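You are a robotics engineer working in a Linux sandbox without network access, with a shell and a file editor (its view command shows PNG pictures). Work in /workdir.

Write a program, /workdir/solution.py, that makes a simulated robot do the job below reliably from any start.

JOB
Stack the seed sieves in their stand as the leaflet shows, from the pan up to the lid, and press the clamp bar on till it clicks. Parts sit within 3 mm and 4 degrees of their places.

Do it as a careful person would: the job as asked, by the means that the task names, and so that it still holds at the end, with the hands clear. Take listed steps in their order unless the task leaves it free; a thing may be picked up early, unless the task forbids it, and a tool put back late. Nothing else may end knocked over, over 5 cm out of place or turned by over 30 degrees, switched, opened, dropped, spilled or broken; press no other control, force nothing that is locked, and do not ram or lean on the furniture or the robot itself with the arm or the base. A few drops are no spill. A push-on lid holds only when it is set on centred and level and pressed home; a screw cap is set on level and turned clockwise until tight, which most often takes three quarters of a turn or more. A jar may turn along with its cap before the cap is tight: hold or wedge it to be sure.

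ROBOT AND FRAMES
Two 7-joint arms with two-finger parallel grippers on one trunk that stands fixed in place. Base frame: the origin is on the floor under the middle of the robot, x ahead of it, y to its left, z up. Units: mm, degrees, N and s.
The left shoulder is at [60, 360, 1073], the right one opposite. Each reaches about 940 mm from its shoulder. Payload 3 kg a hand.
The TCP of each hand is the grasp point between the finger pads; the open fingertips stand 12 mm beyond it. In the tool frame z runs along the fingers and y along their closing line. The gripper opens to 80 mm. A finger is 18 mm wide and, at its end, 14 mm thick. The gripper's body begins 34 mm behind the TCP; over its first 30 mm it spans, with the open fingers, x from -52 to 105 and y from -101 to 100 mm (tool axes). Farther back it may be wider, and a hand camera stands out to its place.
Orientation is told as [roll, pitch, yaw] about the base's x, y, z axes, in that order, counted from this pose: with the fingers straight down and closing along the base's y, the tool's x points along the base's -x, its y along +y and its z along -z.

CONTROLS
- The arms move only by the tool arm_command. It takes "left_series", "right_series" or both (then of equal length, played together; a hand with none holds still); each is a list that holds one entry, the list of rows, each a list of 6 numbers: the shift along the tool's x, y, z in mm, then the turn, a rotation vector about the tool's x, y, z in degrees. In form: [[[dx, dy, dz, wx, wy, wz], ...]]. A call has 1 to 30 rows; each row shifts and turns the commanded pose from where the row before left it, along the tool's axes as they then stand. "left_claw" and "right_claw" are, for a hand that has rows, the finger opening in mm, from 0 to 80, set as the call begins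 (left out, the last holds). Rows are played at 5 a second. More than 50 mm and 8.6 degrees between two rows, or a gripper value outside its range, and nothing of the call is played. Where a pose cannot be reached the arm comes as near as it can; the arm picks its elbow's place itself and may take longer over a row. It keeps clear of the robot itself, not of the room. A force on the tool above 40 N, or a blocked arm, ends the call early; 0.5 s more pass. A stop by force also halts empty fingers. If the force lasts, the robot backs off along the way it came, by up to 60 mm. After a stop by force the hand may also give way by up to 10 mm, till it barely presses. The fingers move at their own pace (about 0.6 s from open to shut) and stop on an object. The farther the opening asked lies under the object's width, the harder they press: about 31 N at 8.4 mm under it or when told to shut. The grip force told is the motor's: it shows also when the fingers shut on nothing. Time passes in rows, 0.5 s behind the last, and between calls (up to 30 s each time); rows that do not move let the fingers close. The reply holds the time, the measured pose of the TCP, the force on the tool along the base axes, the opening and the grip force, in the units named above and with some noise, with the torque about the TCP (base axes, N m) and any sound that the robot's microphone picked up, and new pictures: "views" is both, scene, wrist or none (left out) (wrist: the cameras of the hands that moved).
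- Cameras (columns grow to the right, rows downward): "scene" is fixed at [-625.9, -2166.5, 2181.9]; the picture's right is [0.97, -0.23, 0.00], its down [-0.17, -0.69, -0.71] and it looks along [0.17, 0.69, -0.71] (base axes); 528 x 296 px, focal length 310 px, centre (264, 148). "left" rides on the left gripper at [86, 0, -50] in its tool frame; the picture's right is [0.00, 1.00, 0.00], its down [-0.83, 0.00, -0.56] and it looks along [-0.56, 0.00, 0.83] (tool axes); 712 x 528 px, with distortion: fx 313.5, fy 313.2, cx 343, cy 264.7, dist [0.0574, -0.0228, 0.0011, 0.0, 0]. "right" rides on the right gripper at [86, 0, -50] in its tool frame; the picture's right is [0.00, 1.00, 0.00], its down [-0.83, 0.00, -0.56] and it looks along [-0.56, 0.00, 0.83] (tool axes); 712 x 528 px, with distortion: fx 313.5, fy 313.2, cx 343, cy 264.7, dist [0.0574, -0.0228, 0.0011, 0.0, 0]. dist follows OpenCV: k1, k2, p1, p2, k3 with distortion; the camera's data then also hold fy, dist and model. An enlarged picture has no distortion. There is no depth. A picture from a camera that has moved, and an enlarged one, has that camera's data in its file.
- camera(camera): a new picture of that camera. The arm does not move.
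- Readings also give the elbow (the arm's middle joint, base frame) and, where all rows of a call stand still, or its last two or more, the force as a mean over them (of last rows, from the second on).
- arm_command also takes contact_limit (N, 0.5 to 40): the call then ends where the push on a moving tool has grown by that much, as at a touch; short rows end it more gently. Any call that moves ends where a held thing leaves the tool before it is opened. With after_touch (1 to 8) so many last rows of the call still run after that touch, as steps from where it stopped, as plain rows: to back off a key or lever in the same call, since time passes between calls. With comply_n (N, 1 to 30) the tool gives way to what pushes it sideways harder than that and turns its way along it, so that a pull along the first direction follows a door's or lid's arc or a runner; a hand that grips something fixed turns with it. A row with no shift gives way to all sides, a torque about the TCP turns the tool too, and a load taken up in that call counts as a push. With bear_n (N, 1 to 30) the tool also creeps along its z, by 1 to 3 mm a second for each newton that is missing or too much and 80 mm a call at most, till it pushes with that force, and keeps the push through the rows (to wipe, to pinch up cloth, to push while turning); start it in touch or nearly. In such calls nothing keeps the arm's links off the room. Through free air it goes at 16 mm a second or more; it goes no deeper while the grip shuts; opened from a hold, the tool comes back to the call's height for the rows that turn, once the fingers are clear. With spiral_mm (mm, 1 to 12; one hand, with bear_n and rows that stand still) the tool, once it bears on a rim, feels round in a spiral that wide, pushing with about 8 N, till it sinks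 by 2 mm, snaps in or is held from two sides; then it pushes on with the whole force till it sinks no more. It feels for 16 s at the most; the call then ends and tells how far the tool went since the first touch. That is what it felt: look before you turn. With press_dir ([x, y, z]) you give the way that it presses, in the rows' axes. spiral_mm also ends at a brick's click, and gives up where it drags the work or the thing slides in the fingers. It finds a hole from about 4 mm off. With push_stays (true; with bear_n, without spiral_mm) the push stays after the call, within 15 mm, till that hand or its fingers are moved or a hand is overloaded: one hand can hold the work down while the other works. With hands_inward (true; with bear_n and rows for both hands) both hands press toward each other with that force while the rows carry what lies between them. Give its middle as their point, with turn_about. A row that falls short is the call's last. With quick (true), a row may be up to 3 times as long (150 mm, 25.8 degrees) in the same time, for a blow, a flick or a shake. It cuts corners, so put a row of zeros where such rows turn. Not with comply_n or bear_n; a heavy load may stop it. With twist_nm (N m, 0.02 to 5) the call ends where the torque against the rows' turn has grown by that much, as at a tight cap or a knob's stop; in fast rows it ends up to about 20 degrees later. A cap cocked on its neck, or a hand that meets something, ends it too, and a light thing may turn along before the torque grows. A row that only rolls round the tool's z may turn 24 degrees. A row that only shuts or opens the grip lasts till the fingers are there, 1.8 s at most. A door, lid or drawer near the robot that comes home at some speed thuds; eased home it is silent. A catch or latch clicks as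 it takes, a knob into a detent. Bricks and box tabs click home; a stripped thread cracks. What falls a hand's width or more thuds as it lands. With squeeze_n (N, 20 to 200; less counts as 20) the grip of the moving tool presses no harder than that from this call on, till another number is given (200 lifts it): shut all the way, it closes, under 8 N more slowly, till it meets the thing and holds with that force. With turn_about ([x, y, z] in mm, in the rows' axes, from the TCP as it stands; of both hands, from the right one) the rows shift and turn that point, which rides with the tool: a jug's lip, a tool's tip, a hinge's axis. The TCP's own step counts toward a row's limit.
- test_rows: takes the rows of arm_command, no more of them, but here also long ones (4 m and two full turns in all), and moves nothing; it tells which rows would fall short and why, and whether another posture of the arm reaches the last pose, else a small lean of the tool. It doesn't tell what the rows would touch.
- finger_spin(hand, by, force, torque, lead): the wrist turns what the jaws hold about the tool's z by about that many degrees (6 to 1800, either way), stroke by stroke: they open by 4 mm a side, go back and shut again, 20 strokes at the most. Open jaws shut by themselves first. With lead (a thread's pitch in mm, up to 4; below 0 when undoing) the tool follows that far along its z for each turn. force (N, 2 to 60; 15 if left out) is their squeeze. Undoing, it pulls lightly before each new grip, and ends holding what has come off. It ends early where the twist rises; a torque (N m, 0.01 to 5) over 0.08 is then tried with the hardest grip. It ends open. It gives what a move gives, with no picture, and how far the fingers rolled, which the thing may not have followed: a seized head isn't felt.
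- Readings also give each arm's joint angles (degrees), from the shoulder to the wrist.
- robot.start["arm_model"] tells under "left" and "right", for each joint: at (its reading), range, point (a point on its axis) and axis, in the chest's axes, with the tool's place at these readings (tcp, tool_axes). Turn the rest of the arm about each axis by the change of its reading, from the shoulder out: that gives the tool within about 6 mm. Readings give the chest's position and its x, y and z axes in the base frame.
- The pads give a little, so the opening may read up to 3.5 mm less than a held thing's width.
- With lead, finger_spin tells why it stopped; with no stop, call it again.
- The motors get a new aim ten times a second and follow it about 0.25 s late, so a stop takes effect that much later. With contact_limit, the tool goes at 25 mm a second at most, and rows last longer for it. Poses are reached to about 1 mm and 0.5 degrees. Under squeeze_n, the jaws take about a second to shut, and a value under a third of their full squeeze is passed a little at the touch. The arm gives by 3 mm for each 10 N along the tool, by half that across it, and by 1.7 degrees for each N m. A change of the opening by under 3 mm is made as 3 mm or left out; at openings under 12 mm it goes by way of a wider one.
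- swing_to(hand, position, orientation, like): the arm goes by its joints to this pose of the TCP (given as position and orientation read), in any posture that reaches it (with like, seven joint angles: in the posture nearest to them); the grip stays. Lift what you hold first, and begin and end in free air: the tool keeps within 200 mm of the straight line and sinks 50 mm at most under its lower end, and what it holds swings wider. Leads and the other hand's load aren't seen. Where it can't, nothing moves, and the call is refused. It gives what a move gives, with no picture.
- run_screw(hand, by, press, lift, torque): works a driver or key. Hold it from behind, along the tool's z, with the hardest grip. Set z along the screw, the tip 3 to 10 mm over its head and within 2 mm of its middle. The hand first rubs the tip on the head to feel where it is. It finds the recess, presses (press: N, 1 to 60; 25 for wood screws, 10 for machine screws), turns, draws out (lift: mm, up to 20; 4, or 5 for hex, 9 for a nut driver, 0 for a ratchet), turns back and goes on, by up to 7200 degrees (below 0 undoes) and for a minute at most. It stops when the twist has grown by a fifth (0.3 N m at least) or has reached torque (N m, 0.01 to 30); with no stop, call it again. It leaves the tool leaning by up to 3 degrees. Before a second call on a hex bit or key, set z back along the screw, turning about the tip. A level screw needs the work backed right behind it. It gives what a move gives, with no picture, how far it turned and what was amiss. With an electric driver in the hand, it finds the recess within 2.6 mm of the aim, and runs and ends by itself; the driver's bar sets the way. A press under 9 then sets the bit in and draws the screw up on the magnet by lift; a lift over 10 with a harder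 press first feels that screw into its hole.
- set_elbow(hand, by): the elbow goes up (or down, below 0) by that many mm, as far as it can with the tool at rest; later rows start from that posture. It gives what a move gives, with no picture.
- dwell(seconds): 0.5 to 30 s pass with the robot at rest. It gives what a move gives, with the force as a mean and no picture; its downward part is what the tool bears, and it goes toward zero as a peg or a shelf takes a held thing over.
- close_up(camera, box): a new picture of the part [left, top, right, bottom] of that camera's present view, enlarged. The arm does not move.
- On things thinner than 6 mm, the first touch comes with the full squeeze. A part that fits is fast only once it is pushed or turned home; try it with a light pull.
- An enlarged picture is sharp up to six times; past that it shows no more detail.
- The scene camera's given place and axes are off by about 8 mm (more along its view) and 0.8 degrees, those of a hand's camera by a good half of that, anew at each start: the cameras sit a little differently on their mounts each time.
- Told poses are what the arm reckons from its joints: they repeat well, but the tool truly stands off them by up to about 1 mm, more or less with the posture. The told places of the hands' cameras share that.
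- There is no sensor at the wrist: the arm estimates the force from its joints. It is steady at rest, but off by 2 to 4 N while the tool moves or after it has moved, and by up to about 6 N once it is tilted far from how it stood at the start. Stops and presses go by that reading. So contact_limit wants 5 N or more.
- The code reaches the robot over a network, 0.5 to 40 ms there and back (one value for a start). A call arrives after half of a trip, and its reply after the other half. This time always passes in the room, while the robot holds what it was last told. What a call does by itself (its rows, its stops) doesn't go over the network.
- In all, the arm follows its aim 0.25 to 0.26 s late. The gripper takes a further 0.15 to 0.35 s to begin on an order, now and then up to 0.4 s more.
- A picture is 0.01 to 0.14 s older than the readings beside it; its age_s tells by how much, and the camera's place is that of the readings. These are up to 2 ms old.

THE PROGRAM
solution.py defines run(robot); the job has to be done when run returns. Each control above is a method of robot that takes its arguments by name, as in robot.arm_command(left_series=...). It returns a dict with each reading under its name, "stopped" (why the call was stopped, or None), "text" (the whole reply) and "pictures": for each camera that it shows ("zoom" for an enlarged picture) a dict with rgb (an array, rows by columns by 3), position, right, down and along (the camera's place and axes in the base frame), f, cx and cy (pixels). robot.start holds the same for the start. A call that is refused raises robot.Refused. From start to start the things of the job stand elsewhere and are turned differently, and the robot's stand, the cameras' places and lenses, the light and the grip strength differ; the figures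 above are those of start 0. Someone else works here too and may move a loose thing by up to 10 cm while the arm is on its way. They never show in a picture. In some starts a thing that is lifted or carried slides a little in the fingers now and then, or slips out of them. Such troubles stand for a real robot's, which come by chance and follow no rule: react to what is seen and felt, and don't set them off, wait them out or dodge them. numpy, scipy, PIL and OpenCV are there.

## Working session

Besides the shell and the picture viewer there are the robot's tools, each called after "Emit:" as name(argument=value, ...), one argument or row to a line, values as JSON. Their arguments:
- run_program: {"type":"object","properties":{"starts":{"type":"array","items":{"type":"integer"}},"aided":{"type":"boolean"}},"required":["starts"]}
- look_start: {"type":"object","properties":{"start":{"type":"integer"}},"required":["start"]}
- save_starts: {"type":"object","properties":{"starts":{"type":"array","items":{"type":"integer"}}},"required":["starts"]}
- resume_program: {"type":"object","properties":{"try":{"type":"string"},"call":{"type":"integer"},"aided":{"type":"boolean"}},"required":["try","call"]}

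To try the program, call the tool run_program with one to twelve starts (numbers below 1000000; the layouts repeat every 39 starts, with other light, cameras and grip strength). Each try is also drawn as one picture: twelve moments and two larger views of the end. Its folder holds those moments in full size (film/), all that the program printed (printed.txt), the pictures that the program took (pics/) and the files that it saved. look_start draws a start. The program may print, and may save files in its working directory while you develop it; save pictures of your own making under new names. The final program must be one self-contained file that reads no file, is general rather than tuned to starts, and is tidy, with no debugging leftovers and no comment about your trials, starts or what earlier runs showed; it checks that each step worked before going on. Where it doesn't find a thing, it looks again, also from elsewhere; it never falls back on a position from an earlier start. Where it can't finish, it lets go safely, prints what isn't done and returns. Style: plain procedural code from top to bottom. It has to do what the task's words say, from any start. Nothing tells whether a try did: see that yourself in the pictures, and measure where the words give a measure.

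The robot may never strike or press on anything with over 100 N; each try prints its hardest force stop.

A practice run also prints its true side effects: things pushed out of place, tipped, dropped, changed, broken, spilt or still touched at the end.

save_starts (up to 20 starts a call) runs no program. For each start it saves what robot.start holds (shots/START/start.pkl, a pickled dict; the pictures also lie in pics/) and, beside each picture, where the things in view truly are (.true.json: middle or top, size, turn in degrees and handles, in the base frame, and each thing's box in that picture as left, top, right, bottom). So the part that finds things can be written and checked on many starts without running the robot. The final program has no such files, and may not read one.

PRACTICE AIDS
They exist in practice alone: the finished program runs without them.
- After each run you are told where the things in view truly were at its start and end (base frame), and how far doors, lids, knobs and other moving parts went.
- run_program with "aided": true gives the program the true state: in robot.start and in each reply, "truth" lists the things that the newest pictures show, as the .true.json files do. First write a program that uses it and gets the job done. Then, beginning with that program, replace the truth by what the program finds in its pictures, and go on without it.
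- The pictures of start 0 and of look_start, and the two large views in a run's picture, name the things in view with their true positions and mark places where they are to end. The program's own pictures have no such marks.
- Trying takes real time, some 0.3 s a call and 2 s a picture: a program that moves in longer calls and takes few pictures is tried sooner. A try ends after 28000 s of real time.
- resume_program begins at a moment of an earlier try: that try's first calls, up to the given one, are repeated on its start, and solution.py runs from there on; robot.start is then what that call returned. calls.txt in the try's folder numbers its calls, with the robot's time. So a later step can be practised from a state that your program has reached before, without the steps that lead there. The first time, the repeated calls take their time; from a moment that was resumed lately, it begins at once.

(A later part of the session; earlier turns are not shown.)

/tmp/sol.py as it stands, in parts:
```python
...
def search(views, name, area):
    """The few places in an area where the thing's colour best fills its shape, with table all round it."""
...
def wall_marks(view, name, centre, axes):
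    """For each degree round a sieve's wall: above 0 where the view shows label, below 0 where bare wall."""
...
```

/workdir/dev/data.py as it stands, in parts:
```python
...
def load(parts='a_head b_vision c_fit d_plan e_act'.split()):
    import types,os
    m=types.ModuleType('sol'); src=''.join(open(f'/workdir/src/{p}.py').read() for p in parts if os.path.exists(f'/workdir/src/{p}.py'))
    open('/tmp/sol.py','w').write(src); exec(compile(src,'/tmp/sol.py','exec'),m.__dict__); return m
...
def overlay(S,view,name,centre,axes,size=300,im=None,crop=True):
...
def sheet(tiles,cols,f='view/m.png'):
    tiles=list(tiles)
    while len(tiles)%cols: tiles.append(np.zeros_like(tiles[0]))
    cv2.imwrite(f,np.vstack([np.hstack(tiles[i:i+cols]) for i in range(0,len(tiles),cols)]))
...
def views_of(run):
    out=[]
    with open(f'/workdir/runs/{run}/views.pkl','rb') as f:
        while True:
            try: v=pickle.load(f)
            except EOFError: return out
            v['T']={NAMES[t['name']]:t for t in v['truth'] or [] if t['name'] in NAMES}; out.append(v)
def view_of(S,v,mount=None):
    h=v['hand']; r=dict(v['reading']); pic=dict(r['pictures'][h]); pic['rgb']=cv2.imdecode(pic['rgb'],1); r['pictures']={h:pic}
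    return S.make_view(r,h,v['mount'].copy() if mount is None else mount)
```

```bash
cd /workdir && cat src/e_act.py
```

```text
# ---------------------------------------------------------------- moving

def stance(job, hand):
    """Position, yaw and pitch of a hand."""
    position, axes = tool_pose(job["now"], hand)
    yaw = bearing(axes[:, 1]) - 90
    return position, yaw, np.degrees(np.arcsin(-axes[:, 2] @ heading(yaw)))


def rows_to(job, hand, goal, step):
    """Rows along a straight line to a stance; the wrist turns the way round that its range allows."""
    first, last = [np.array([*position, wrist_turn(hand, position, yaw), pitch])
                   for position, yaw, pitch in (stance(job, hand), goal)]
    for count in range(int(np.linalg.norm((last - first)[:3]) / step) + 1, 1000):
        poses = [tool_pose(job["now"], hand)]
        poses += [(at[:3], tool_axes(at[3] - wrist_turn(hand, at[:3], 0.0), at[4]))
                  for at in np.linspace(first, last, count + 1)[1:]]
        rows = np.array([[*(end - start) @ axes, *Rotation.from_matrix(axes.T @ after).as_rotvec(degrees=True)]
                         for (start, axes), (end, after) in zip(poses, poses[1:])])
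        if np.linalg.norm(rows[:, 3:], axis=1).max() < 8.3:
            return rows.tolist()


def heed(job, reply):
    """Keep a reply, and tell whether the move was stopped. Raises RuntimeError if the held part is gone."""
    job["now"] = reply
    job["clicked"] |= "snap" in str(reply.get("heard"))
    if job["held"] and reply[job["hand"] + "_gripper_width"] < GRIPS[job["held"]["name"]][1] - 8:
        job["held"] = None
        raise RuntimeError("it slipped out of the fingers")
    return bool(reply["stopped"])


def move(job, hand, position, yaw, pitch, step=25.0, **options):
    """Go along a straight line to a stance, and tell whether the move was stopped."""
    rows = rows_to(job, hand, (position, yaw, pitch), step)
    return any(heed(job, job["robot"].arm_command(**{hand + "_series": [rows[first:first + 30]]}, **options))
               for first in range(0, len(rows), 30))


def set_jaws(job, hand, opening):
    if abs(job["now"][hand + "_gripper_width"] - opening) > 2:
        heed(job, job["robot"].arm_command(**{hand + "_series": [[[0.0] * 6]], hand + "_claw": opening}))
    return job["now"][hand + "_gripper_width"]


def settle(job, hand, position, yaw, pitch, within=0.7, **options):
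    """Go to a stance that is close by, and make up for what the arm falls short."""
    for _ in range(4):
        at, now_yaw, now_pitch = stance(job, hand)
        if max(np.linalg.norm(at - position), abs(wrap(now_yaw - yaw)), abs(now_pitch - pitch)) < within:
            return
        move(job, hand, position, yaw, pitch, step=15.0, **options)
    if np.linalg.norm(stance(job, hand)[0] - position) > within + 3:
        raise RuntimeError("the hand did not get there")


def feel_to(job, hand, position, yaw, pitch):
    """Go among the things on the table, slowly, so that an unexpected touch stops the hand."""
    for limit in (9.0, 12.0):
        if not move(job, hand, position, yaw, pitch, step=45.0, contact_limit=limit):
            return
    raise RuntimeError("something is in the hand's way")


def rise(job, hand, height):
    position, yaw, pitch = stance(job, hand)
    if position[2] < height - 10:
        move(job, hand, np.append(position[:2], height), yaw, pitch)


def swing(job, hand, position, yaw, pitch, swivel=0.0):
    """Go high over the table to a stance, or as far out towards it as is easy, ending with the elbow up.

    If the robot finds no way, the hand first goes upright at a middling reach, and then along a straight line.
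    """
    rise(job, hand, CRUISE)
    axes = tool_axes(yaw, pitch)
    out = (position - WRIST_BACK * axes[:, 2] - shoulder(hand)) * [1, 1, 0]
    position = position - out + unit(out) * min(np.linalg.norm(out), 740.0)
    easy = np.append((shoulder(hand) + unit(out) * 560)[:2], position[2])
    order = {"hand": hand, "position": position.tolist(), "orientation": [0.0, float(pitch), float(wrap(yaw))],
             "like": np.array(posture(hand, position, axes, swivel)).tolist()}
    for detour in ([(easy, *stance(job, hand)[1:]), (easy, yaw, 0.0)], [(position, yaw, pitch)], []):
        try:
            reply = job["robot"].swing_to(**order)
        except job["robot"].Refused:
            reply = None
        if heed(job, reply) if reply else any(move(job, hand, *goal) for goal in detour):
            raise RuntimeError("something is in the arm's way")
        if reply:
            return


def park(job, hand):
    spot = PARK * [1, SIDE[hand], 1]
    if np.linalg.norm(stance(job, hand)[0] - spot) > 20:
        swing(job, hand, spot, -90.0 * SIDE[hand], 0.0)


def change_to(job, hand):
    """Work with one hand, and keep the other out of its way."""
    park(job, OTHER[hand])
    job["hand"] = hand


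def travel(job, hand, position, yaw, pitch):
    """Go over everything on the table to a stance above a position."""
    change_to(job, hand)
    at, now_yaw, now_pitch = stance(job, hand)
    if max(np.linalg.norm((at - position)[:2]), abs(wrap(now_yaw - yaw)), abs(now_pitch - pitch)) > 4:
        rooms = [arm_room(hand, position, tool_axes(yaw, pitch), swivel, obstacles(job)) for swivel in SWIVELS]
        swivel = SWIVELS[np.argmax(np.minimum(rooms, 2 * LEAST_ROOM))]
        swing(job, hand, np.append(position[:2], CRUISE), yaw, pitch, swivel)
        settle(job, hand, np.append(position[:2], TRANSIT), yaw, pitch, within=2.0)


# ---------------------------------------------------------------- looking

def look(job, hand):
    return make_view({**job["now"], **job["robot"].camera(camera=hand)}, hand, job["mounts"][hand])


def note_label(place, marks):
    place["marks"] = place.get("marks", 0) / 4 + marks
    place["label"] = label_of(place["marks"])


def survey(job):
    """Find the stand, the leaflet and the parts that are still to be stacked.

    If one is missing, more places are looked from. If it stays so, or lies on the stand, its place is doubtful.
    """
    loose = [name for name in PARTS if name not in job["seated"]]
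    views = []
    for outlooks in (OUTLOOKS, MORE_OUTLOOKS):
        for hand in sorted(SIDE, key=lambda hand: hand != job["hand"]):
            change_to(job, hand)
            for (x, y, z), yaw, pitch in outlooks:
                swing(job, hand, np.array([x, y * SIDE[hand], z], float), yaw * SIDE[hand], pitch)
                set_jaws(job, hand, 80.0)
                views.append(look(job, hand))
        if not job["sights"]:
            locate(job, views, STACK, 12)
        places, sights = locate(job, views, loose + ["stand"], 5)
        if not any("doubtful" in place for place in places.values()):
            break
    job["sights"] += sights
    if "doubtful" in places["stand"]:
        raise RuntimeError("the stand is not to be seen")
    for name in loose:
        if np.linalg.norm(places[name]["centre"] - places["stand"]["centre"]) < 2 * RADIUS:
            places[name]["doubtful"] = True
        if name in SIEVES:
            note_label(places[name], sum(wall_marks(view, name, places[name]["centre"], np.eye(3)) for view in views))
    job.update(places=places, bare=bare_table(views), surveyed=True)


def refine(job, view, name, slack):
    """Correct the place of a level part, and the camera's mount, by a close view."""
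    place = job["places"][name]
    fitted, quality = fit_upright(view, name, place, slack)
    if quality < 0.4 or np.linalg.norm((fitted["centre"] - place["centre"])[:2]) > MOVED:
        raise RuntimeError("it is not where it was")
    job["sights"].append(sight_of(view, place, fitted))
    adjust(job["mounts"], job["sights"])
    fitted = fit_upright(view, name, fitted, 3)[0]
    place = dict(place, centre=np.append(fitted["centre"][:2], place["centre"][2]), yaw=fitted["yaw"])
    job["places"][name] = place
    if name in SIEVES:
        note_label(place, wall_marks(view, name, fitted["centre"], np.eye(3)))


def inspect(job, hand, name):
    """Look down on a loose part and find how it lies, since it may have been moved or have fallen."""
    place, cloud = job["places"][name], obstacles(job, but=name) - UP * TABLE
    views = place.get("views", [])[-2:] + [look(job, hand)]
    under = (np.hypot(*(cloud - place["centre"])[:, :2].T) < RADIUS + 5) & (cloud[:, 2] < 30)
    centre, axes, merit = fit_any_way(views, name, place, np.max(cloud[under, 2], initial=0))
    if merit < 0.45:
        raise RuntimeError("it is not where it was")
    found = {"centre": centre, "yaw": bearing(axes[:, 0]) if name == "bar" else None}
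    if not is_level(axes):
        job["places"][name] = dict(found, axes=axes, views=views)
        return
    if centre[2] < TABLE + 7:
        centre[2] = TABLE
    if "axes" in place or np.linalg.norm(centre - place["centre"]) > MOVED:
        job["places"][name] = found
    refine(job, views[-1], name, 8)


def look_at_held(job, hand):
    """Measure how the part sits in the fingers, where it may have slid. Gives the view, with that part blanked out."""
    view, held = look(job, hand), job["held"]
    name, (position, tool) = held["name"], tool_pose(job["now"], hand)
    slack = [1.5, 1.5, 2, 0, 2 if name in SIEVES else 0.5, 0]
    fits = [fit(view, name, position + tool @ (held["centre"] + UP * slide), tool @ held["axes"], slack)
            for slide in (0, 4, 8, 12, -4)]
    centre, axes, quality = fits[np.argmax([found[2] - 0.02 * k for k, found in enumerate(fits)])]
    held["seen"] = quality > 0.35
    if held["seen"]:
        held.update(centre=(centre - position) @ tool, axes=tool.T @ axes)
        if name in SIEVES:
            note_label(held, wall_marks(view, name, centre, axes))
    blank_out(view, name, position + tool @ held["centre"], tool @ held["axes"])
    return view


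def check_stand(job, view):
    """Make sure that the stand is where it was, and let the view add to what is known of it."""
    stand = job["places"]["stand"]
    fitted, quality = fit_upright(view, "base" if job["seated"] else "stand", stand, 6)
    if quality < 0.4 or np.linalg.norm((fitted["centre"] - stand["centre"])[:2]) > MOVED:
        raise RuntimeError("the stand is not where it was")
    job["sights"].append(sight_of(view, stand, fitted))
    adjust(job["mounts"], job["sights"])


def seat_in(job, view, name):
    """A part's seat on the stand's axis, as a view shows it. The distance is taken mainly from the table's height."""
    seat = seat_of(job, name)
    fitted, quality = fit_upright(view, "base" if job["seated"] else "stand", job["places"]["stand"], 4)
    ray = fitted["centre"] - camera_pose(view)[0]
    foot = fitted["centre"] + 0.7 * ray * (TABLE - fitted["centre"][2]) / ray[2]
    return np.append(foot[:2], seat[2]) if quality > 0.5 else seat


def aim_for(job, view, name):
    """Where to seat a part: in the one below, and as near to the stand's axis as the play between them allows."""
    seat = seat_in(job, view, name)
    if name in SIEVES[1:] + ["lid"]:
        fitted, quality = fit_upright(view, job["seated"][-1], {"centre": seat - UP * PITCH, "yaw": None}, 3)
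        off = (fitted["centre"] - seat) * [1, 1, 0]
        if quality > 0.55:
            seat += off * ramp(PLAY / np.linalg.norm(off), 1.0, 0.0)
    return seat


def look_at_stack(job, hand, name):
    """Find a part that lies on the stack. Gives its place, or None, and whether that is right."""
    view, stand = look(job, hand), job["places"]["stand"]
    seat, level = seat_in(job, view, name), axes_of(stand)
    centre, axes, quality = fit(view, "footed pan" if name == "pan" else name, seat, level, [3, 3, 3, 3, 3, 0])
    for way in heading(np.arange(0.0, 360.0, 60.0)) if quality < 0.7 else ():
        *cocked, its_quality = fit(view, name, seat + UP * 4, turned(8 * way) @ level, [4, 4, 4, 8, 8, 0])
        if its_quality - 0.1 > quality:
            (centre, axes), quality = cocked, its_quality - 0.1
    if quality < (0.35 if name == "bar" else 0.55):
        return None, False
    place = {"centre": centre, "yaw": stand["yaw"] if name == "bar" else None}
    leeway = job["moves"].count(name) / 5
    right = np.linalg.norm((centre - seat)[:2]) < 2.5 + leeway and centre[2] - seat[2] < 3 and is_level(axes, 4.0)
    if name in SIEVES:
        note_label(place, np.roll(wall_marks(view, name, centre, axes), round(stand["yaw"])))
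        right &= abs(wrap(place["label"] - stand["yaw"] - job["front"])) < 1.7 + leeway
    elif name == "lid":
        beyond = heading(bearing(seat - camera_pose(view)[0]) + np.arange(-60.0, 61.0, 3.0))
        covered = seat + UP * SPIGOT + beyond[:, None] * np.arange(15.0, RADIUS + 1)[:, None]
        sieve_shows = sample(view["maps"][SIEVES[-1]], project(view, covered))
        if sieve_shows.mean() > 0.7:
            return None, False
        right &= sieve_shows.max(1).mean() < 0.1
    elif name == "bar":
        right = job["clicked"]
    return place, right


# ---------------------------------------------------------------- handling

def hover(job, hand, point, yaw, pitch, opening):
    """Bring the open hand to where it looks down on a point."""
    travel(job, hand, point, yaw, pitch)
    set_jaws(job, hand, opening)
    feel_to(job, hand, point + UP * LOOK_HEIGHT, yaw, pitch)


def reach_down(job, plan):
    hand, point, yaw, pitch = plan["hand"], plan["point"], plan["yaw"], plan["pitch"]
    travel(job, hand, point, yaw, pitch)
    set_jaws(job, hand, plan["opening"])
    feel_to(job, hand, point + UP * 25, yaw, pitch)
    settle(job, hand, point + UP * 25, yaw, pitch, within=1.2)
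    feel_to(job, hand, point, yaw, pitch)


def approach(job, name):
    """Bring the fingers to a loose part, planning anew until a close look bears the plan out. Gives the plan."""
    plan = None
    for _ in range(5):
        last, plan = plan, plan_for(job, name)
        same_hand = last and last["hand"] == plan["hand"]
        if same_hand and abs(wrap(last["yaw"] - plan["yaw"])) + abs(last["pitch"] - plan["pitch"]) < 20:
            break
        hover(job, plan["hand"], plan["point"], plan["yaw"], plan["pitch"], plan["opening"])
        inspect(job, plan["hand"], name)
    reach_down(job, plan)
    if "put" in plan:
        refine(job, look(job, plan["hand"]), name, 4)
    return plan


def shove(job, plan):
    """Slide a part over the table with the shut fingertips."""
    hand, yaw, pitch = plan["hand"], plan["yaw"], plan["pitch"]
    move(job, hand, plan["end"], yaw, pitch, contact_limit=14.0)
    move(job, hand, stance(job, hand)[0] - 4 * unit(plan["end"] - plan["point"]), yaw, pitch)


def grip(job, hand, name):
    """Close the fingers on a part that lies between them."""
    place = job["places"].pop(name)
    _, width, opening = grip_on(name, place)
    if abs(set_jaws(job, hand, 0.0) - width) > 4:
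        set_jaws(job, hand, opening)
        raise RuntimeError("the fingers did not close on it")
    (position, tool), yaw = tool_pose(job["now"], hand), stance(job, hand)[1]
    job["held"] = {"name": name, "centre": (place["centre"] - position) @ tool * [1, 0, 1],
                   "axes": tool.T @ turned(UP * yaw), "from": stance(job, hand), "opening": opening}
    if "marks" in place:
        note_label(job["held"], np.roll(place["marks"], -round(yaw)))


def level_stance(held, centre, yaw):
    """The stance in which the held part is level, with its underside at centre."""
    pitch = level_pitch(held["axes"][:, 2])
    return centre - tool_axes(yaw, pitch) @ held["centre"], yaw, pitch


def touch_down(job, hand, position, yaw, pitch):
    """Lower the held part till it rests. Gives how far above the position the hand then stands."""
    for _ in range(2):
        move(job, hand, position - UP * 4, yaw, pitch, step=1.5, contact_limit=6.0)
        left = stance(job, hand)[0][2] - position[2]
        if left < 2 or job["now"][hand + "_ft_force"][2] > 4:
            break
    return left


def let_go(job, hand):
    opening, job["held"] = job["held"]["opening"], None
    set_jaws(job, hand, opening)
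    rise(job, hand, stance(job, hand)[0][2] + LOOK_HEIGHT)


def set_down(job, hand, position, yaw, pitch):
    """Carry the held part to a stance at which it rests, and let go of it."""
    travel(job, hand, position, yaw, pitch)
    move(job, hand, position + UP * 18, yaw, pitch, step=45.0, contact_limit=9.0)
    touch_down(job, hand, position, yaw, pitch)
    let_go(job, hand)


def line_up(job, hand, name, gap):
    """Hold the part level at a gap over its seat, going by views that show both. Gives the seat and the yaw."""
    held, stand = job["held"], job["places"]["stand"]
    seat, yaw = seat_of(job, name), stance(job, hand)[1]
    feel_to(job, hand, *level_stance(held, seat + UP * (gap + 8), yaw))
    for _ in range(3):
        seat = aim_for(job, look_at_held(job, hand), name)
        if not held["seen"]:
            raise RuntimeError("it has shifted in the fingers")
        if name in SIEVES:
            yaw = stand["yaw"] + job["front"] - held["label"]
        elif name == "bar":
            yaw += wrap(2 * (stand["yaw"] - yaw)) / 2
        if room(hand, *level_stance(held, seat, yaw), GRIPS[name][2], obstacles(job, but=name)) < -1:
            raise RuntimeError("the hand has no room to seat it")
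        goal, (position, now_yaw, now_pitch) = level_stance(held, seat + UP * gap, yaw), stance(job, hand)
        settle(job, hand, *goal, contact_limit=9.0)
        turn = max(abs(wrap(now_yaw - yaw)), abs(now_pitch - goal[2]))
        if np.linalg.norm((goal[0] - position)[:2]) < 2.5 and turn < 5:
            break
    return seat, yaw


def nest(job, hand, name):
    """Lower the held part into the one below; if it will not go in, that one is to be looked at again."""
    for shift in (0.0, 2.0, -2.0):
        seat, yaw = line_up(job, hand, name, SPIGOT + 4)
        if touch_down(job, hand, *level_stance(job["held"], seat + heading(yaw) * shift, yaw)) < SPIGOT / 2:
            return
    del job["seated"][-1:]
    raise RuntimeError("it does not go in")


def clamp(job, hand):
    """Lower the bar on to the pins and press it until it clicks."""
    for shift in (0.0, 1.0, -1.0):
        seat, yaw = line_up(job, hand, "bar", 21)
        if touch_down(job, hand, *level_stance(job["held"], seat + heading(yaw) * shift + UP * 4, yaw)) < 8:
            position, yaw, pitch = stance(job, hand)
            move(job, hand, position - UP * 22, yaw, pitch, step=0.8, contact_limit=32.0)
        if job["clicked"]:
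            job["seated"].append("bar")
            return
    raise RuntimeError("it does not click")


def carry_out(job, name, plan):
    """With the fingers at a part: push it, set it upright, move it to an open spot, or seat it."""
    hand = plan["hand"]
    job["surveyed"] = "put" in plan
    if "end" in plan:
        shove(job, plan)
        return
    grip(job, hand, name)
    held = job["held"]
    if "rest" in plan:
        set_down(job, hand, *plan["rest"])
    elif "spot" in plan:
        set_down(job, hand, *level_stance(held, plan["spot"], plan["put"]))
        job["places"][name] = {"centre": plan["spot"].copy(), "yaw": plan["put"] if name == "bar" else None}
        if name in SIEVES:
            note_label(job["places"][name], np.roll(held["marks"], round(plan["put"])))
    else:
        travel(job, hand, *level_stance(held, seat_of(job, name), plan["put"]))
        check_stand(job, look_at_held(job, hand))
        if name == "bar":
            clamp(job, hand)
        else:
            nest(job, hand, name)
        let_go(job, hand)


def review(job, name):
    """Tell whether a part lies on top of the stack. If so, it counts as seated, or else its place is noted."""
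    hand = job["hand"]
    if np.linalg.norm(stance(job, hand)[0] - seat_of(job, name) - UP * (GRIPS[name][0] + LOOK_HEIGHT)) > 25:
        ways = ways_in(job, name)
        if not ways:
            raise RuntimeError("no hand can get at its seat")
        _, hand, yaw, pitch = max(ways)
        hover(job, hand, grip_point(name, seat_of(job, name), yaw, pitch), yaw, pitch, GRIPS[name][2])
    place, right = look_at_stack(job, hand, name)
    if right:
        job["seated"].append(name)
        job["places"].pop(name, None)
    elif place:
        job["places"][name] = place
    return place is not None


def choose_front(job):
    """The long side of the stand to which most labels can be turned in one go."""
    def merit(front):
        trial, total = dict(job, front=front), 0
        for name in set(SIEVES) & set(job["places"]):
            ways, cloud = ways_in(trial, name), obstacles(job, but=name)
            total += 5 * bool(ways) + bool(direct_plan(trial, name, job["places"][name], ways, cloud, 2 * LEAST_ROOM))
        return total

    return max((90.0, -90.0), key=merit)


def next_move(job):
    """Do the next thing that the part in turn needs, unless a later one has to be moved clear of the stack first.

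    A part that has not surely been found on the table, or that takes many moves, is first looked for on the stack.
    """
    if not job["surveyed"]:
        survey(job)
    job["front"] = job["front"] or choose_front(job)
    found = [name for name in PARTS if name in job["places"] and "doubtful" not in job["places"][name]
             and job["moves"].count(name) <= MOVES_EACH / 3]
    name = job["moves"][-1] = next((name for name in found if hemmed_in(job, name)), job["moves"][-1])
    if name in found or not review(job, name):
        if name not in job["places"]:
            raise RuntimeError("it is not to be seen")
        carry_out(job, name, approach(job, name))
    elif name not in job["seated"]:
        plan = plan_for(job, name)
        reach_down(job, plan)
        carry_out(job, name, plan)


def clear_hands(job):
    if job["held"]:
        set_down(job, job["hand"], *job["held"]["from"])
    for hand in sorted(SIDE, key=lambda hand: hand != job["hand"]):
        park(job, hand)


def run(robot):
    job = {"robot": robot, "now": robot.start, "hand": "left", "held": None,
           "seated": [], "clicked": False, "front": None, "moves": [],
           "places": {}, "surveyed": False, "mounts": {hand: np.zeros(6) for hand in SIDE}, "sights": []}
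    for hand in SIDE:
        rise(job, hand, CRUISE + 60)
    while len(job["seated"]) < len(PARTS) and job["moves"].count(PARTS[len(job["seated"])]) < MOVES_EACH:
        job["moves"].append(PARTS[len(job["seated"])])
        try:
            if job["held"]:
                set_down(job, job["hand"], *job["held"]["from"])
            next_move(job)
        except (RuntimeError, robot.Refused) as trouble:
            print(f"{job['moves'][-1]}: {trouble}")
            job["surveyed"] = False
    for _ in range(3):
        try:
            clear_hands(job)
            break
        except (RuntimeError, robot.Refused) as trouble:
            print(f"clearing the hands: {trouble}")
    left = PARTS[len(job["seated"]):]
    print("Not in place: " + ", ".join(left) if left else "The sieves are stacked and the bar has clicked home.")
```

```bash
cd /workdir && ls; ls runs 2>/dev/null | tail -15; d=$(ls -d */033*301* 2>/dev/null); echo $d; cat $d/printed.txt | head -40; cat dev/debug.py; cat dev/ed.py; cat dev/judge.py
```

```text
dev
pics
runs
shots
solution.py
src
start0
view
032_start294
032_start295
032_start296
033_start297
033_start298
033_start299
033_start300
033_start301
033_start302
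033_start303
033_start304
033_start305
033_start306
033_start307
033_start308
runs/033_start301
blue: it is not where it was
blue: the hand has no room to seat it
blue: the hand has no room to seat it
blue: the hand did not get there
The sieves are stacked and the bar has clicked home.


# ======== development appendix
import pickle as _pk, time as _time, traceback as _tb
_D = {'f': None, 'job': None, 'T': {}, 'views': []}
_N = {'seed pan': 'pan', 'sieve lid': 'lid', 'clamp bar': 'bar', 'sieve stand': 'stand', 'leaflet': 'leaflet', **{c + ' sieve': c for c in SIEVES}}
_PRE = lambda clock: {}
def _fmt(v):
    if isinstance(v, np.ndarray): return '[' + ' '.join(f'{x:.1f}' for x in v.ravel()[:9]) + ']'
    if isinstance(v, (float, np.floating)): return f'{v:.2f}'
    if isinstance(v, dict): return '{' + ' '.join(f'{k}={_fmt(x)}' for k, x in v.items() if k not in ('marks', 'axes', 'from', 'views', 'score')) + '}'
    if isinstance(v, (list, tuple)): return '(' + ' '.join(_fmt(x) for x in v) + ')'
    return str(v)
def _log(*a):
    t = _D['job']['now'].get('clock', 0) if _D['job'] else 0
    _D['f'].write(f'{t:6.1f} ' + ' '.join(_fmt(x) for x in a) + '\n'); _D['f'].flush()
class _Robot:
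    def __init__(s, r): s.r = r; s.start = r.start; s.Refused = r.Refused; s.n = 0
    def __getattr__(s, k):
        def call(**kw):
            s.n += 1
            try: rep = getattr(s.r, k)(**kw)
            except s.Refused as e: _log('REFUSED', k, e); raise
            for t in rep.get('truth') or []:
                if t['name'] in _N: _D['T'][_N[t['name']]] = t
            if k == 'arm_command':
                h = 'left' if 'left_series' in kw else 'right'
                o = {a: b for a, b in kw.items() if 'series' not in a}
                _log(f'      #{s.n}', h[0], len(kw[h + '_series'][0]), o if o else '', '->', np.array(rep[h + '_position']), np.array(rep[h + '_orientation']), 'F', np.array(rep[h + '_ft_force']), 'w', rep[h + '_gripper_width'], (rep['stopped'] or '')[:90], rep.get('heard') or '', 'elbow', np.round(rep[h + '_elbow']).astype(int).tolist())
            elif k == 'swing_to':
                h = kw['hand']; _log(f'      #{s.n} swing', h[0], '->', np.array(rep[h + '_position']), np.array(rep[h + '_orientation']), 'J', np.round(rep[h + '_joint angles']).astype(int).tolist(), 'w', rep[h + '_gripper_width'], (rep['stopped'] or '')[:90], rep.get('heard') or '', 'elbow', np.round(rep[h + '_elbow']).astype(int).tolist())
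            elif k == 'camera':
                h = kw['camera']; now = {**_D['job']['now'], **rep}
                pic = dict(rep['pictures'][h]); pic['rgb'] = cv2.imencode('.jpg', pic['rgb'], [cv2.IMWRITE_JPEG_QUALITY, 97, cv2.IMWRITE_JPEG_SAMPLING_FACTOR, cv2.IMWRITE_JPEG_SAMPLING_FACTOR_444])[1]
                with open('views.pkl', 'ab') as f:
                    _pk.dump(dict(n=s.n, hand=h, reading={**{a: b for a, b in now.items() if a.startswith(h)}, 'pictures': {h: pic}}, mount=_D['job']['mounts'][h].copy(), truth=rep.get('truth'),
                              held=_D['job']['held'], places={a: {c: d for c, d in b.items() if c != 'views'} for a, b in _D['job']['places'].items()}, seated=_D['job']['seated'], by=[x.name for x in _tb.extract_stack()[:-2] if x.name != 'outer'][-2:]), f)
                _log(f'      #{s.n} picture', h)
            return rep
        return call
def _err(name, centre):
    t = _D['T'].get('stand' if name == 'base' else name)
    return '' if t is None else 'err' + _fmt(np.array([centre[0] - t['centre'][0], centre[1] - t['centre'][1], centre[2] - t['foot_top_z'][0]])) + f" true yaw {t['yaw']} tilt {t['tilt']}"
def _wrap(name, after):
    inner = globals()[name]
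    def outer(*a, **k):
        t0 = _time.process_time()
        if a and isinstance(a[0], dict) and 'robot' in a[0] and _D['job'] is None: _D['job'] = a[0]; a[0].update(_PRE(a[0]['now']['clock']))
        try: r = inner(*a, **k)
        except RuntimeError as e: _log('!!', name, e); raise
        if after: after(r, _time.process_time() - t0, *a, **k)
        return r
    globals()[name] = outer
def _after_survey(r, dt, job):
    _log('survey', dt, job['mounts'])
    for n, p in job['places'].items(): _log('   ', n, p, _err(n, p['centre']))
    _pk.dump({k: v for k, v in job.items() if k in ('places', 'bare', 'hand', 'seated', 'front')}, open(f"survey{int(job['now']['clock'])}.pkl", 'wb'))
def _after_fit(r, dt, view, name, centre, axes, slack):
    if not any(x.name in ('locate', '<listcomp>', 'fit_any_way') for x in _tb.extract_stack()):
        _log('   fit', name, r[0], 'moved', r[0] - centre, 'yaw', bearing(r[1][:, 0]), 'tilt', np.degrees(r[1][:2, 2]), 'q', r[2], _err(name, r[0]))
_wrap('rise', None)
_wrap('survey', _after_survey); _wrap('fit', _after_fit)
_wrap('plan_for', lambda r, dt, job, name: _log('PLAN', name, r, dt))
_wrap('note_label', lambda r, dt, place, marks: _log('   label', place['label'], 'this', label_of(marks)))
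_wrap('refine', lambda r, dt, job, view, name, slack: _log('refine', name, job['places'][name], job['mounts'][view['hand']]))
_wrap('fit_any_way', lambda r, dt, views, name, place, raised: _log('ANY' if is_level(r[1]) else 'TIPPED', name, r[0], 'up', r[1][:, 2] * 10, 'merit', r[2], 'raised', raised, len(views), _err(name, r[0])))
_wrap('touch_down', lambda r, dt, *a: _log('touch_down left', r))
_wrap('look_at_held', lambda r, dt, job, hand: _log('   held', job['held'], _err(job['held']['name'], tool_pose(job['now'], hand)[0] + tool_pose(job['now'], hand)[1] @ job['held']['centre'])))
_wrap('look_at_stack', lambda r, dt, job, hand, name: _log('SEATED' if r[1] else '!! not seated', name, r[0]))
_wrap('choose_front', lambda r, dt, job: _log('front', r, dt))
_wrap('next_move', None); _wrap('set_down', None); _wrap('aim_for', lambda r, dt, job, view, name: _log('   aim', r, _err('stand', r), 'consensus', _err('stand', job['places']['stand']['centre'])))
_run = run
def run(robot):
    _D['f'] = open('log.txt', 'w')
    try: _run(_Robot(robot))
    except Exception: _log(_tb.format_exc()); raise
    _log('END')
def sub(f,a,b):
    s=open(f).read(); assert s.count(a)==1,(f,a,s.count(a)); open(f,'w').write(s.replace(a,b))
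def between(f,a,b,new):
    s=open(f).read(); i=s.index(a); j=s.index(b,i) if b else len(s); open(f,'w').write(s[:i]+new+s[j:])
A,B,C,D,E=['/workdir/src/'+x+'.py' for x in 'a_head b_vision c_fit d_plan e_act'.split()]
"""Summary of the logs of a batch."""
import sys,glob,re
for d in sorted(sum([glob.glob(f'/workdir/runs/{p}*') for p in sys.argv[1:]],[])):
    try: L=open(d+'/log.txt').read().split('\n')
    except OSError: continue
    print(d.split('/')[-1], L[-2][:12])
    for i,l in enumerate(L):
        if re.search(r'!! (next_move|set_down|not seated)|TIPPED|blocked|REFUSED|passed its limit|Error|thud|fall',l) or (re.search('PLAN .*(end=|None)',l)): print('    ',re.sub(r' elbow.*','',l)[:200])
```

```bash
cd /workdir && grep -n -E "blue|label|!!|survey" runs/033_start301/log.txt | cut -c1-210 | head -90
```

```text
16:  25.1    label 358.00 this 358.00
17:  25.1    label 302.00 this 302.00
18:  25.1    label 113.00 this 113.00
19:  25.1    label 90.00 this 90.00
20:  25.1    label 96.00 this 96.00
21:  25.1 survey 28.55 {left=[0.9 -2.8 4.3 0.3 0.2 -0.1] right=[-1.7 -1.7 2.9 0.2 -0.3 0.2]}
24:  25.1     blue {centre=[809.7 80.7 740.0] yaw=None label=358.00} 
25:  25.1     green {centre=[564.9 102.1 740.0] yaw=None label=302.00} 
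26:  25.1     yellow {centre=[735.4 -128.4 740.0] yaw=None label=113.00} 
27:  25.1     orange {centre=[693.5 -35.2 740.0] yaw=None label=90.00} 
28:  25.1     red {centre=[664.6 101.4 740.0] yaw=None label=96.00} 
82:  97.2 PLAN blue {merit=16.47 hand=left yaw=160.00 pitch=5.00 point=[807.4 81.2 764.5] put=100.00 spot=[300.0 120.0 740.0] opening=72.00} 3.19
90: 120.8 ANY blue [809.5 80.1 740.9] up [-0.0 0.0 10.0] merit 1.01 raised 0.00 1 
91: 120.8    fit blue [809.5 80.1 740.9] moved [0.3 -0.4 0.9] yaw 0.00 tilt [-0.0 0.0] q 0.87 
92: 120.8    fit blue [809.5 80.3 740.5] moved [-0.1 0.1 -0.3] yaw 0.00 tilt [-0.0 0.0] q 0.87 
93: 120.8    label 334.00 this 334.00
94: 120.8 refine blue {centre=[809.5 80.3 740.0] yaw=None label=334.00} [0.8 -2.6 5.3 0.3 0.2 -0.1]
95: 120.8 PLAN blue {merit=16.39 hand=left yaw=160.00 pitch=5.00 point=[807.6 80.9 764.5] put=100.00 spot=[300.0 120.0 740.0] opening=72.00} 3.46
99: 128.1    fit blue [809.5 80.3 740.0] moved [0.0 0.0 0.0] yaw 0.00 tilt [0.0 0.0] q 0.00 
100: 128.1 !! refine it is not where it was
101: 128.1 !! next_move it is not where it was
118: 156.3    label 82.00 this 82.00
119: 156.3    label 301.00 this 301.00
120: 156.3    label 113.00 this 113.00
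121: 156.3    label 90.00 this 90.00
122: 156.3    label 96.00 this 96.00
123: 156.3 survey 15.04 {left=[0.8 -2.6 5.4 0.3 0.2 -0.1] right=[-1.9 -2.1 4.5 0.1 -0.3 0.3]}
125: 156.3     blue {centre=[826.8 160.6 740.0] yaw=None label=82.00} 
126: 156.3     green {centre=[565.1 102.0 740.0] yaw=None label=301.00} 
127: 156.3     yellow {centre=[735.0 -128.0 740.0] yaw=None label=113.00} 
128: 156.3     orange {centre=[693.3 -35.0 740.0] yaw=None label=90.00} 
129: 156.3     red {centre=[664.6 101.3 740.0] yaw=None label=96.00} 
133: 156.3 PLAN blue {merit=10.35 hand=left yaw=319.00 pitch=0.00 point=[826.8 160.6 764.0] put=493.61 opening=72.00} 0.11
140: 186.7 ANY blue [825.8 159.4 740.2] up [0.0 -0.0 10.0] merit 1.02 raised 0.00 1 
141: 186.7    fit blue [825.8 159.4 740.2] moved [-1.0 -1.2 0.2] yaw 0.00 tilt [0.0 -0.0] q 0.89 
142: 186.7    fit blue [826.3 159.7 740.0] moved [0.5 0.4 -0.2] yaw 0.00 tilt [0.0 -0.0] q 0.88 
143: 186.7    label 74.00 this 74.00
144: 186.7 refine blue {centre=[826.3 159.7 740.0] yaw=None label=74.00} [1.6 -2.6 5.6 0.3 0.1 -0.1]
145: 186.7 PLAN blue {merit=11.59 hand=left yaw=311.00 pitch=0.00 point=[826.3 159.7 764.0] put=493.61 opening=72.00} 0.09
153: 203.8    fit blue [825.7 160.8 741.0] moved [-0.6 1.0 1.0] yaw 0.00 tilt [-0.0 0.0] q 0.78 
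154: 203.8    fit blue [825.7 160.8 740.5] moved [-0.0 -0.0 -0.5] yaw 0.00 tilt [-0.0 0.0] q 0.77 
155: 203.8    label 332.00 this 234.00
156: 203.8 refine blue {centre=[825.7 160.8 740.0] yaw=None label=332.00} [1.6 -3.0 6.1 0.3 0.2 -0.1]
158: 205.7    label 21.00 this 21.00
163: 214.2    fit blue [529.2 -31.2 962.1] moved [-1.2 0.9 0.6] yaw 133.40 tilt [0.3 -0.5] q 0.87 
164: 214.2    fit blue [530.7 -31.2 957.4] moved [0.3 0.8 -0.1] yaw 133.40 tilt [-0.3 0.2] q 0.03 
165: 214.2    fit blue [530.7 -31.4 954.4] moved [0.3 0.7 0.9] yaw 133.40 tilt [0.0 -0.2] q 0.02 
166: 214.2    fit blue [530.7 -31.6 948.6] moved [0.3 0.4 -0.9] yaw 133.40 tilt [-0.4 0.3] q 0.04 
167: 214.2    fit blue [530.0 -32.0 963.0] moved [-0.3 0.0 -2.5] yaw 133.40 tilt [-0.7 0.6] q 0.66 
168: 214.2    label 21.00 this 269.00
169: 214.2    held {name=blue centre=[-0.0 0.3 23.3] opening=72.00 label=21.00 seen=True} 
173: 221.8    fit blue [530.1 -31.2 792.6] moved [-0.3 0.4 -0.3] yaw 133.40 tilt [0.2 -0.0] q 0.91 
174: 221.8    fit blue [530.1 -31.2 792.6] moved [-0.3 0.5 3.7] yaw 133.40 tilt [0.2 -0.0] q 0.91 
175: 221.8    fit blue [530.7 -31.3 785.0] moved [0.3 0.5 0.1] yaw 133.40 tilt [0.2 -0.1] q 0.02 
176: 221.8    fit blue [530.8 -31.2 780.4] moved [0.4 0.5 -0.4] yaw 133.40 tilt [0.4 -0.2] q 0.02 
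177: 221.8    fit blue [530.7 -31.9 795.1] moved [0.3 -0.3 -1.7] yaw 133.40 tilt [1.5 -1.5] q 0.58 
178: 221.8    label 21.00 this 0.00
179: 221.8    held {name=blue centre=[-0.5 0.2 23.5] opening=72.00 label=21.00 seen=True} 
182: 221.8 !! next_move the hand has no room to seat it
206: 269.5    label 87.00 this 87.00
207: 269.5    label 302.00 this 302.00
208: 269.5    label 113.00 this 113.00
209: 269.5    label 90.00 this 90.00
210: 269.5    label 97.00 this 97.00
211: 269.5 survey 15.74 {left=[1.6 -2.8 6.2 0.3 0.1 -0.1] right=[-1.9 -1.8 4.7 0.1 -0.2 0.3]}
213: 269.5     blue {centre=[825.7 160.2 740.0] yaw=None label=87.00} 
214: 269.5     green {centre=[565.2 101.9 740.0] yaw=None label=302.00} 
215: 269.5     yellow {centre=[734.7 -128.0 740.0] yaw=None label=113.00} 
216: 269.5     orange {centre=[693.0 -35.0 740.0] yaw=None label=90.00} 
217: 269.5     red {centre=[664.5 101.1 740.0] yaw=None label=97.00} 
221: 269.5 PLAN blue {merit=10.92 hand=left yaw=324.00 pitch=0.00 point=[825.7 160.2 764.0] put=493.54 opening=72.00} 0.09
228: 300.2 ANY blue [825.7 159.6 739.3] up [0.0 -0.0 10.0] merit 0.99 raised 0.00 1 
229: 300.2    fit blue [825.7 159.6 739.3] moved [-0.0 -0.6 -0.7] yaw -0.00 tilt [0.0 -0.0] q 0.86 
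230: 300.2    fit blue [825.8 159.7 739.4] moved [0.1 0.1 0.1] yaw 0.00 tilt [0.0 -0.0] q 0.86 
231: 300.2    label 81.00 this 81.00
232: 300.2 refine blue {centre=[825.8 159.7 740.0] yaw=None label=81.00} [1.8 -2.7 6.2 0.3 0.1 -0.1]
233: 300.2 PLAN blue {merit=11.88 hand=left yaw=318.00 pitch=0.00 point=[825.8 159.7 764.0] put=493.54 opening=72.00} 0.10
240: 316.4    fit blue [824.8 160.7 740.9] moved [-0.9 1.0 0.9] yaw -0.00 tilt [-0.0 0.0] q 0.81 
241: 316.4    fit blue [824.8 160.8 740.6] moved [-0.1 0.0 -0.2] yaw 0.00 tilt [-0.0 0.0] q 0.80 
242: 316.4    label 331.00 this 0.00
243: 316.4 refine blue {centre=[824.8 160.8 740.0] yaw=None label=331.00} [1.8 -2.9 6.4 0.3 0.1 -0.1]
245: 318.2    label 13.00 this 13.00
250: 326.9    fit blue [528.4 -30.9 960.9] moved [-1.3 1.0 0.2] yaw 133.60 tilt [0.6 -0.4] q 0.86 
251: 326.9    fit blue [530.0 -31.2 956.5] moved [0.3 0.8 -0.2] yaw 133.60 tilt [-0.0 0.2] q 0.03 
252: 326.9    fit blue [529.9 -31.2 952.5] moved [0.3 0.8 -0.2] yaw 133.60 tilt [-0.1 0.3] q 0.02 
253: 326.9    fit blue [530.0 -31.6 948.0] moved [0.3 0.4 -0.7] yaw 133.60 tilt [-0.4 0.6] q 0.04 
254: 326.9    fit blue [529.6 -32.1 962.0] moved [-0.0 -0.1 -2.7] yaw 133.60 tilt [-0.8 1.0] q 0.72 
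255: 326.9    label 13.00 this 269.00
256: 326.9    held {name=blue centre=[0.3 0.2 23.8] opening=72.00 label=13.00 seen=True} 
260: 334.5    fit blue [531.0 -31.8 792.7] moved [-0.1 0.1 0.1] yaw 133.70 tilt [-0.0 -0.1] q 0.90 
```

```bash
cd /workdir && cat dev/data.py; sed -n 100,160p runs/033_start301/log.txt | grep -E "picture"
```

```text
import pickle,glob,sys,numpy as np,cv2,importlib.util
from scipy.spatial.transform import Rotation as Rot
NAMES={'seed pan':'pan','sieve lid':'lid','clamp bar':'bar','sieve stand':'stand','leaflet':'leaflet',**{c+' sieve':c for c in 'blue green yellow orange red'.split()}}
def load(parts='a_head b_vision c_fit d_plan e_act'.split()):
    import types,os
    m=types.ModuleType('sol'); src=''.join(open(f'/workdir/src/{p}.py').read() for p in parts if os.path.exists(f'/workdir/src/{p}.py'))
    open('/tmp/sol.py','w').write(src); exec(compile(src,'/tmp/sol.py','exec'),m.__dict__); return m
def reading(l,w=80):
    h=l['hand']; p,R=l['pose']
    return {'pictures':{h:l['pic']},h+'_position':p,h+'_orientation':Rot.from_matrix(R@np.diag([-1.,1,-1])).as_euler('xyz',degrees=True),h+'_gripper_width':w}
def truth(L):
    T={}
    for l in L:
        for t in l['truth'] or []:
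            if t['name'] in NAMES: T.setdefault(NAMES[t['name']],t)
    return T
SURVEYS=sorted(glob.glob('/workdir/runs/009_start*/log.pkl'))
def overlay(S,view,name,centre,axes,size=300,im=None,crop=True):
    eye=(S.camera_pose(view)[0]-centre)@axes; E=S.outline(name,eye,axes[2,2]>.95)
    px,n,off,st,seen=S.find_edges(view,E,centre,axes,3)
    c=(px.min(0)+px.max(0))/2; r=(px.max(0)-px.min(0)).max()*.62+4; s=size/2/r
    rgb=view['picture']['rgb'][...,::-1].astype('f'); 
    M=np.array([[s,0,size/2-s*c[0]],[0,s,size/2-s*c[1]]]); im=cv2.warpAffine(rgb,M,(size,size),flags=cv2.INTER_CUBIC)
    im=(255*np.clip(im/max(np.percentile(im,97),1),0,1)**.7).astype('u1')
    for p,o,t,f in zip(px,off,st,seen):
        q=(p-c)*s+size/2
        if np.abs(q).max()<1e4: cv2.circle(im,(int(q[0]*16),int(q[1]*16)),16,(128,128,128) if not f else (0,255,0) if t>.5 and abs(o)<1.5 else (0,0,255),-1,cv2.LINE_AA,4)
    return im
def sheet(tiles,cols,f='view/m.png'):
    tiles=list(tiles)
    while len(tiles)%cols: tiles.append(np.zeros_like(tiles[0]))
    cv2.imwrite(f,np.vstack([np.hstack(tiles[i:i+cols]) for i in range(0,len(tiles),cols)]))
from layouts import things
def layout(s):
    T={NAMES[k]:t for k,t in things(s).items() if k in NAMES}
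    for f in glob.glob('runs/00[789]_start*/log.pkl'):
        if int(f.split('start')[1].split('/')[0])%39==s:
            for k,t in truth(pickle.load(open(f,'rb'))).items(): T.setdefault(k,t)
    return T
def views_of(run):
    out=[]
    with open(f'/workdir/runs/{run}/views.pkl','rb') as f:
        while True:
            try: v=pickle.load(f)
            except EOFError: return out
            v['T']={NAMES[t['name']]:t for t in v['truth'] or [] if t['name'] in NAMES}; out.append(v)
def view_of(S,v,mount=None):
    h=v['hand']; r=dict(v['reading']); pic=dict(r['pictures'][h]); pic['rgb']=cv2.imdecode(pic['rgb'],1); r['pictures']={h:pic}
    return S.make_view(r,h,v['mount'].copy() if mount is None else mount)
 137.3       #50 picture left
 140.3       #52 picture left
 143.2       #54 picture left
 150.4       #58 picture right
 153.4       #60 picture right
 156.3       #62 picture right
 186.7       #68 picture left
 203.8       #75 picture left
```

```bash
cd /workdir && cat > dev/t_lab.py <<'EOF'
import sys; sys.path.insert(0,'dev')
from data import *
S=load()
V=[v for v in views_of('033_start301') if v['n'] in (50,52,54,58,60,62,68,75)]
c=np.array([825.8,160,740.]); tiles=[]
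for v in V:
    w=view_of(S,v); m=S.wall_marks(w,'blue',c,np.eye(3))
    t=overlay(S,w,'blue',c,np.eye(3),300)
    g=np.full((100,300,3),255,'u1'); mx=np.abs(m).max()+1e-9
    for a in range(360): cv2.line(g,(a*300//360,50),(a*300//360,int(50-48*m[a]/mx)),(0,0,0))
    cv2.putText(g,f"{v['n']} {mx:.2f}",(5,15),0,.5,(0,0,255))
    tiles.append(np.vstack([t,g]))
sheet(tiles,4)
EOF
python3 dev/t_lab.py
```

```text
(no output)
```

View /workdir/view/m.png

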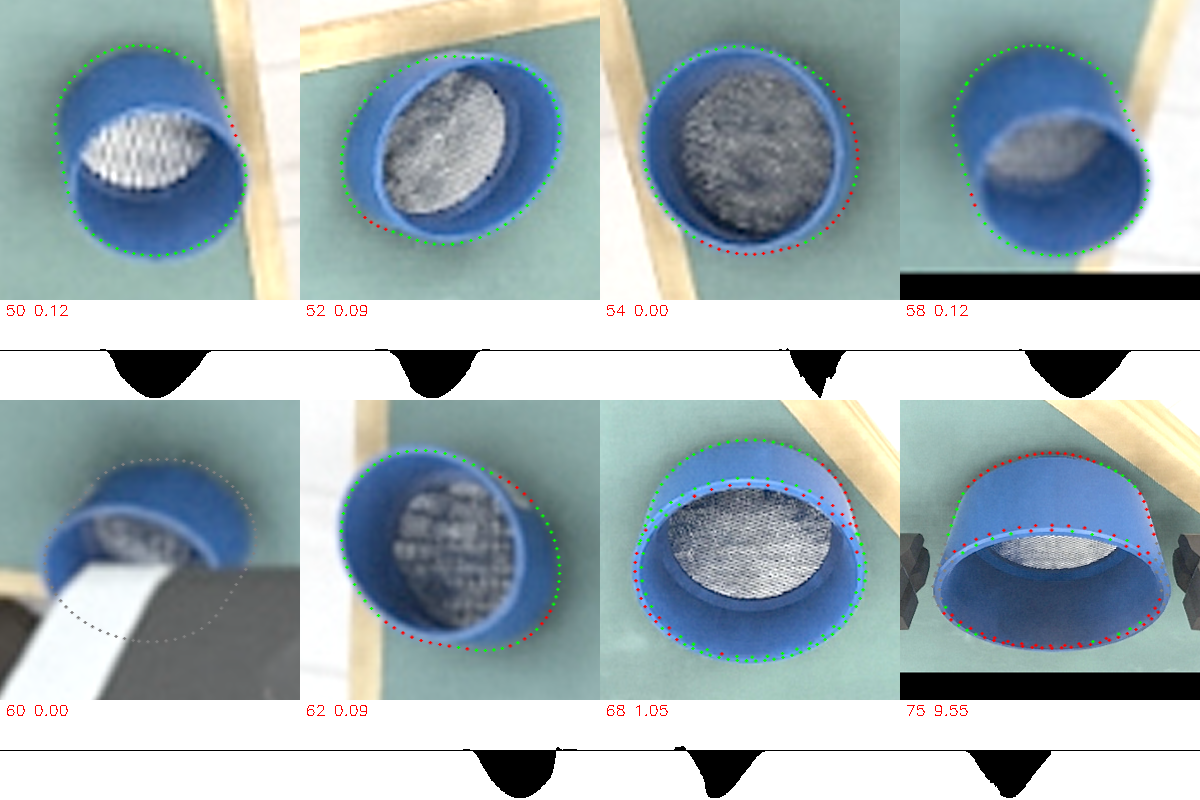

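```bash
cd /workdir && cat > dev/t_labchange.py <<'EOF'
import re,glob,numpy as np
ch=[];ch2=[]
w=lambda a:(a+180)%360-180
for d in sorted(glob.glob('runs/03[0-3]_*')):
    try: L=open(d+'/log.txt').read().split('\n')
    except OSError: continue
    lab={};plan=None;prev=None
    for l in L:
        m=re.search(r'(?:refine|    ) (\w+) \{centre.*label=([-\d.]+)',l)
        if m:
            n=m[1]
            if 'refine' in l and plan and plan[0]==n and plan[2] is not None:
                ch.append((abs(w(float(m[2])-plan[2])),d[5:],n,plan[1],l[:7]))
            lab[n]=float(m[2])
        if ' ANY ' in l: plan=None
        m=re.search(r'PLAN (\w+) ',l)
        if m: plan=(m[1],'spot' if 'spot' in l else 'direct',lab.get(m[1])); prev=None
        m=re.search(r'held \{name=(\w+).*label=([-\d.]+)',l)
        if m:
            if prev is not None: ch2.append((abs(w(float(m[2])-prev)),d[5:],m[1],l[:7]))
            prev=float(m[2])
print(len(ch),np.percentile([c[0] for c in ch],[50,90,95]));[print(c) for c in sorted(ch)[::-1][:14]]
print(len(ch2));[print(c) for c in sorted(ch2)[::-1][:8]]
EOF
python3 dev/t_labchange.py; cat dev/t_survey.py | head -40
```

```text
264 [0. 1. 1.]
(110.0, '033_start301', 'blue', 'direct', ' 316.4 ')
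(102.0, '033_start301', 'blue', 'direct', ' 203.8 ')
(45.0, '033_start301', 'blue', 'direct', ' 430.4 ')
(7.0, '033_start303', 'red', 'spot', ' 435.3 ')
(7.0, '033_start302', 'red', 'direct', ' 347.3 ')
(4.0, '031_start277', 'orange', 'spot', ' 343.1 ')
(3.0, '032_start285', 'blue', 'spot', ' 129.3 ')
(3.0, '030_start207', 'blue', 'spot', ' 300.1 ')
(2.0, '033_start303', 'yellow', 'spot', ' 247.4 ')
(2.0, '031_start274', 'yellow', 'spot', ' 232.8 ')
(2.0, '031_start273', 'yellow', 'spot', ' 297.2 ')
(1.0, '033_start307', 'blue', 'direct', ' 192.0 ')
(1.0, '033_start306', 'red', 'direct', ' 450.0 ')
(1.0, '033_start306', 'orange', 'direct', ' 415.4 ')
211
(8.0, '032_start286', 'red', ' 530.5 ')
(6.0, '033_start302', 'yellow', ' 206.6 ')
(3.0, '031_start283', 'green', ' 265.9 ')
(2.0, '032_start285', 'green', ' 253.1 ')
(1.0, '033_start307', 'blue', ' 207.1 ')
(1.0, '033_start306', 'red', ' 462.6 ')
(1.0, '033_start306', 'green', ' 294.2 ')
(1.0, '033_start303', 'yellow', ' 306.0 ')
"""Replay every saved survey from zero mounts; print what is wrong or marginal."""
import sys; sys.path.insert(0,'/workdir/dev')
from data import *
import os,time
S=load()
runs=sorted(r for r in os.listdir("runs") if r.startswith(tuple(sys.argv[2:]) or "0") and os.path.exists(f'runs/{r}/views.pkl') and r!='024_start96')
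for run in runs[int(sys.argv[1])::2]:
    V=views_of(run); groups=[]; last=False
    for v in V:
        s='survey' in v['by']
        if s and (not last or v['n']-groups[-1][-1]['n']>6): groups.append([])
        if s: groups[-1].append(v)
        last=s
    if not groups or not groups[0][0]['T'] or len(groups[0])<6: continue
    mounts={h:np.zeros(6) for h in S.SIDE}; sights=[]; job=dict(mounts=mounts,sights=sights,moves=[])
    for g in groups[:1]+([g for g in groups[1:5 if '207' in run else None] if len(g)>6] if run[:3] in('026','027','029') else []):
        views=[view_of(S,v,mounts[v['hand']]) for v in g]; T={}
        for v in g: T.update(v['T'])
        loose=[n for n in S.PARTS if n not in g[0]['seated']]
        if not sights: S.locate(job,views,S.STACK,12)
        P,new=S.locate(job,views,loose+['stand'],5); sights+=new
        for n,p in P.items():
            e=np.hypot(*(p['centre'][:2]-T[n]['centre'][:2])) if n in T else -1
            print(run,g[0]['n'],n,f'err {e:.1f}','DOUBT' if 'doubtful' in p else '', 'z',T[n]['centre'][2] if n in T else 0,flush=True)
```

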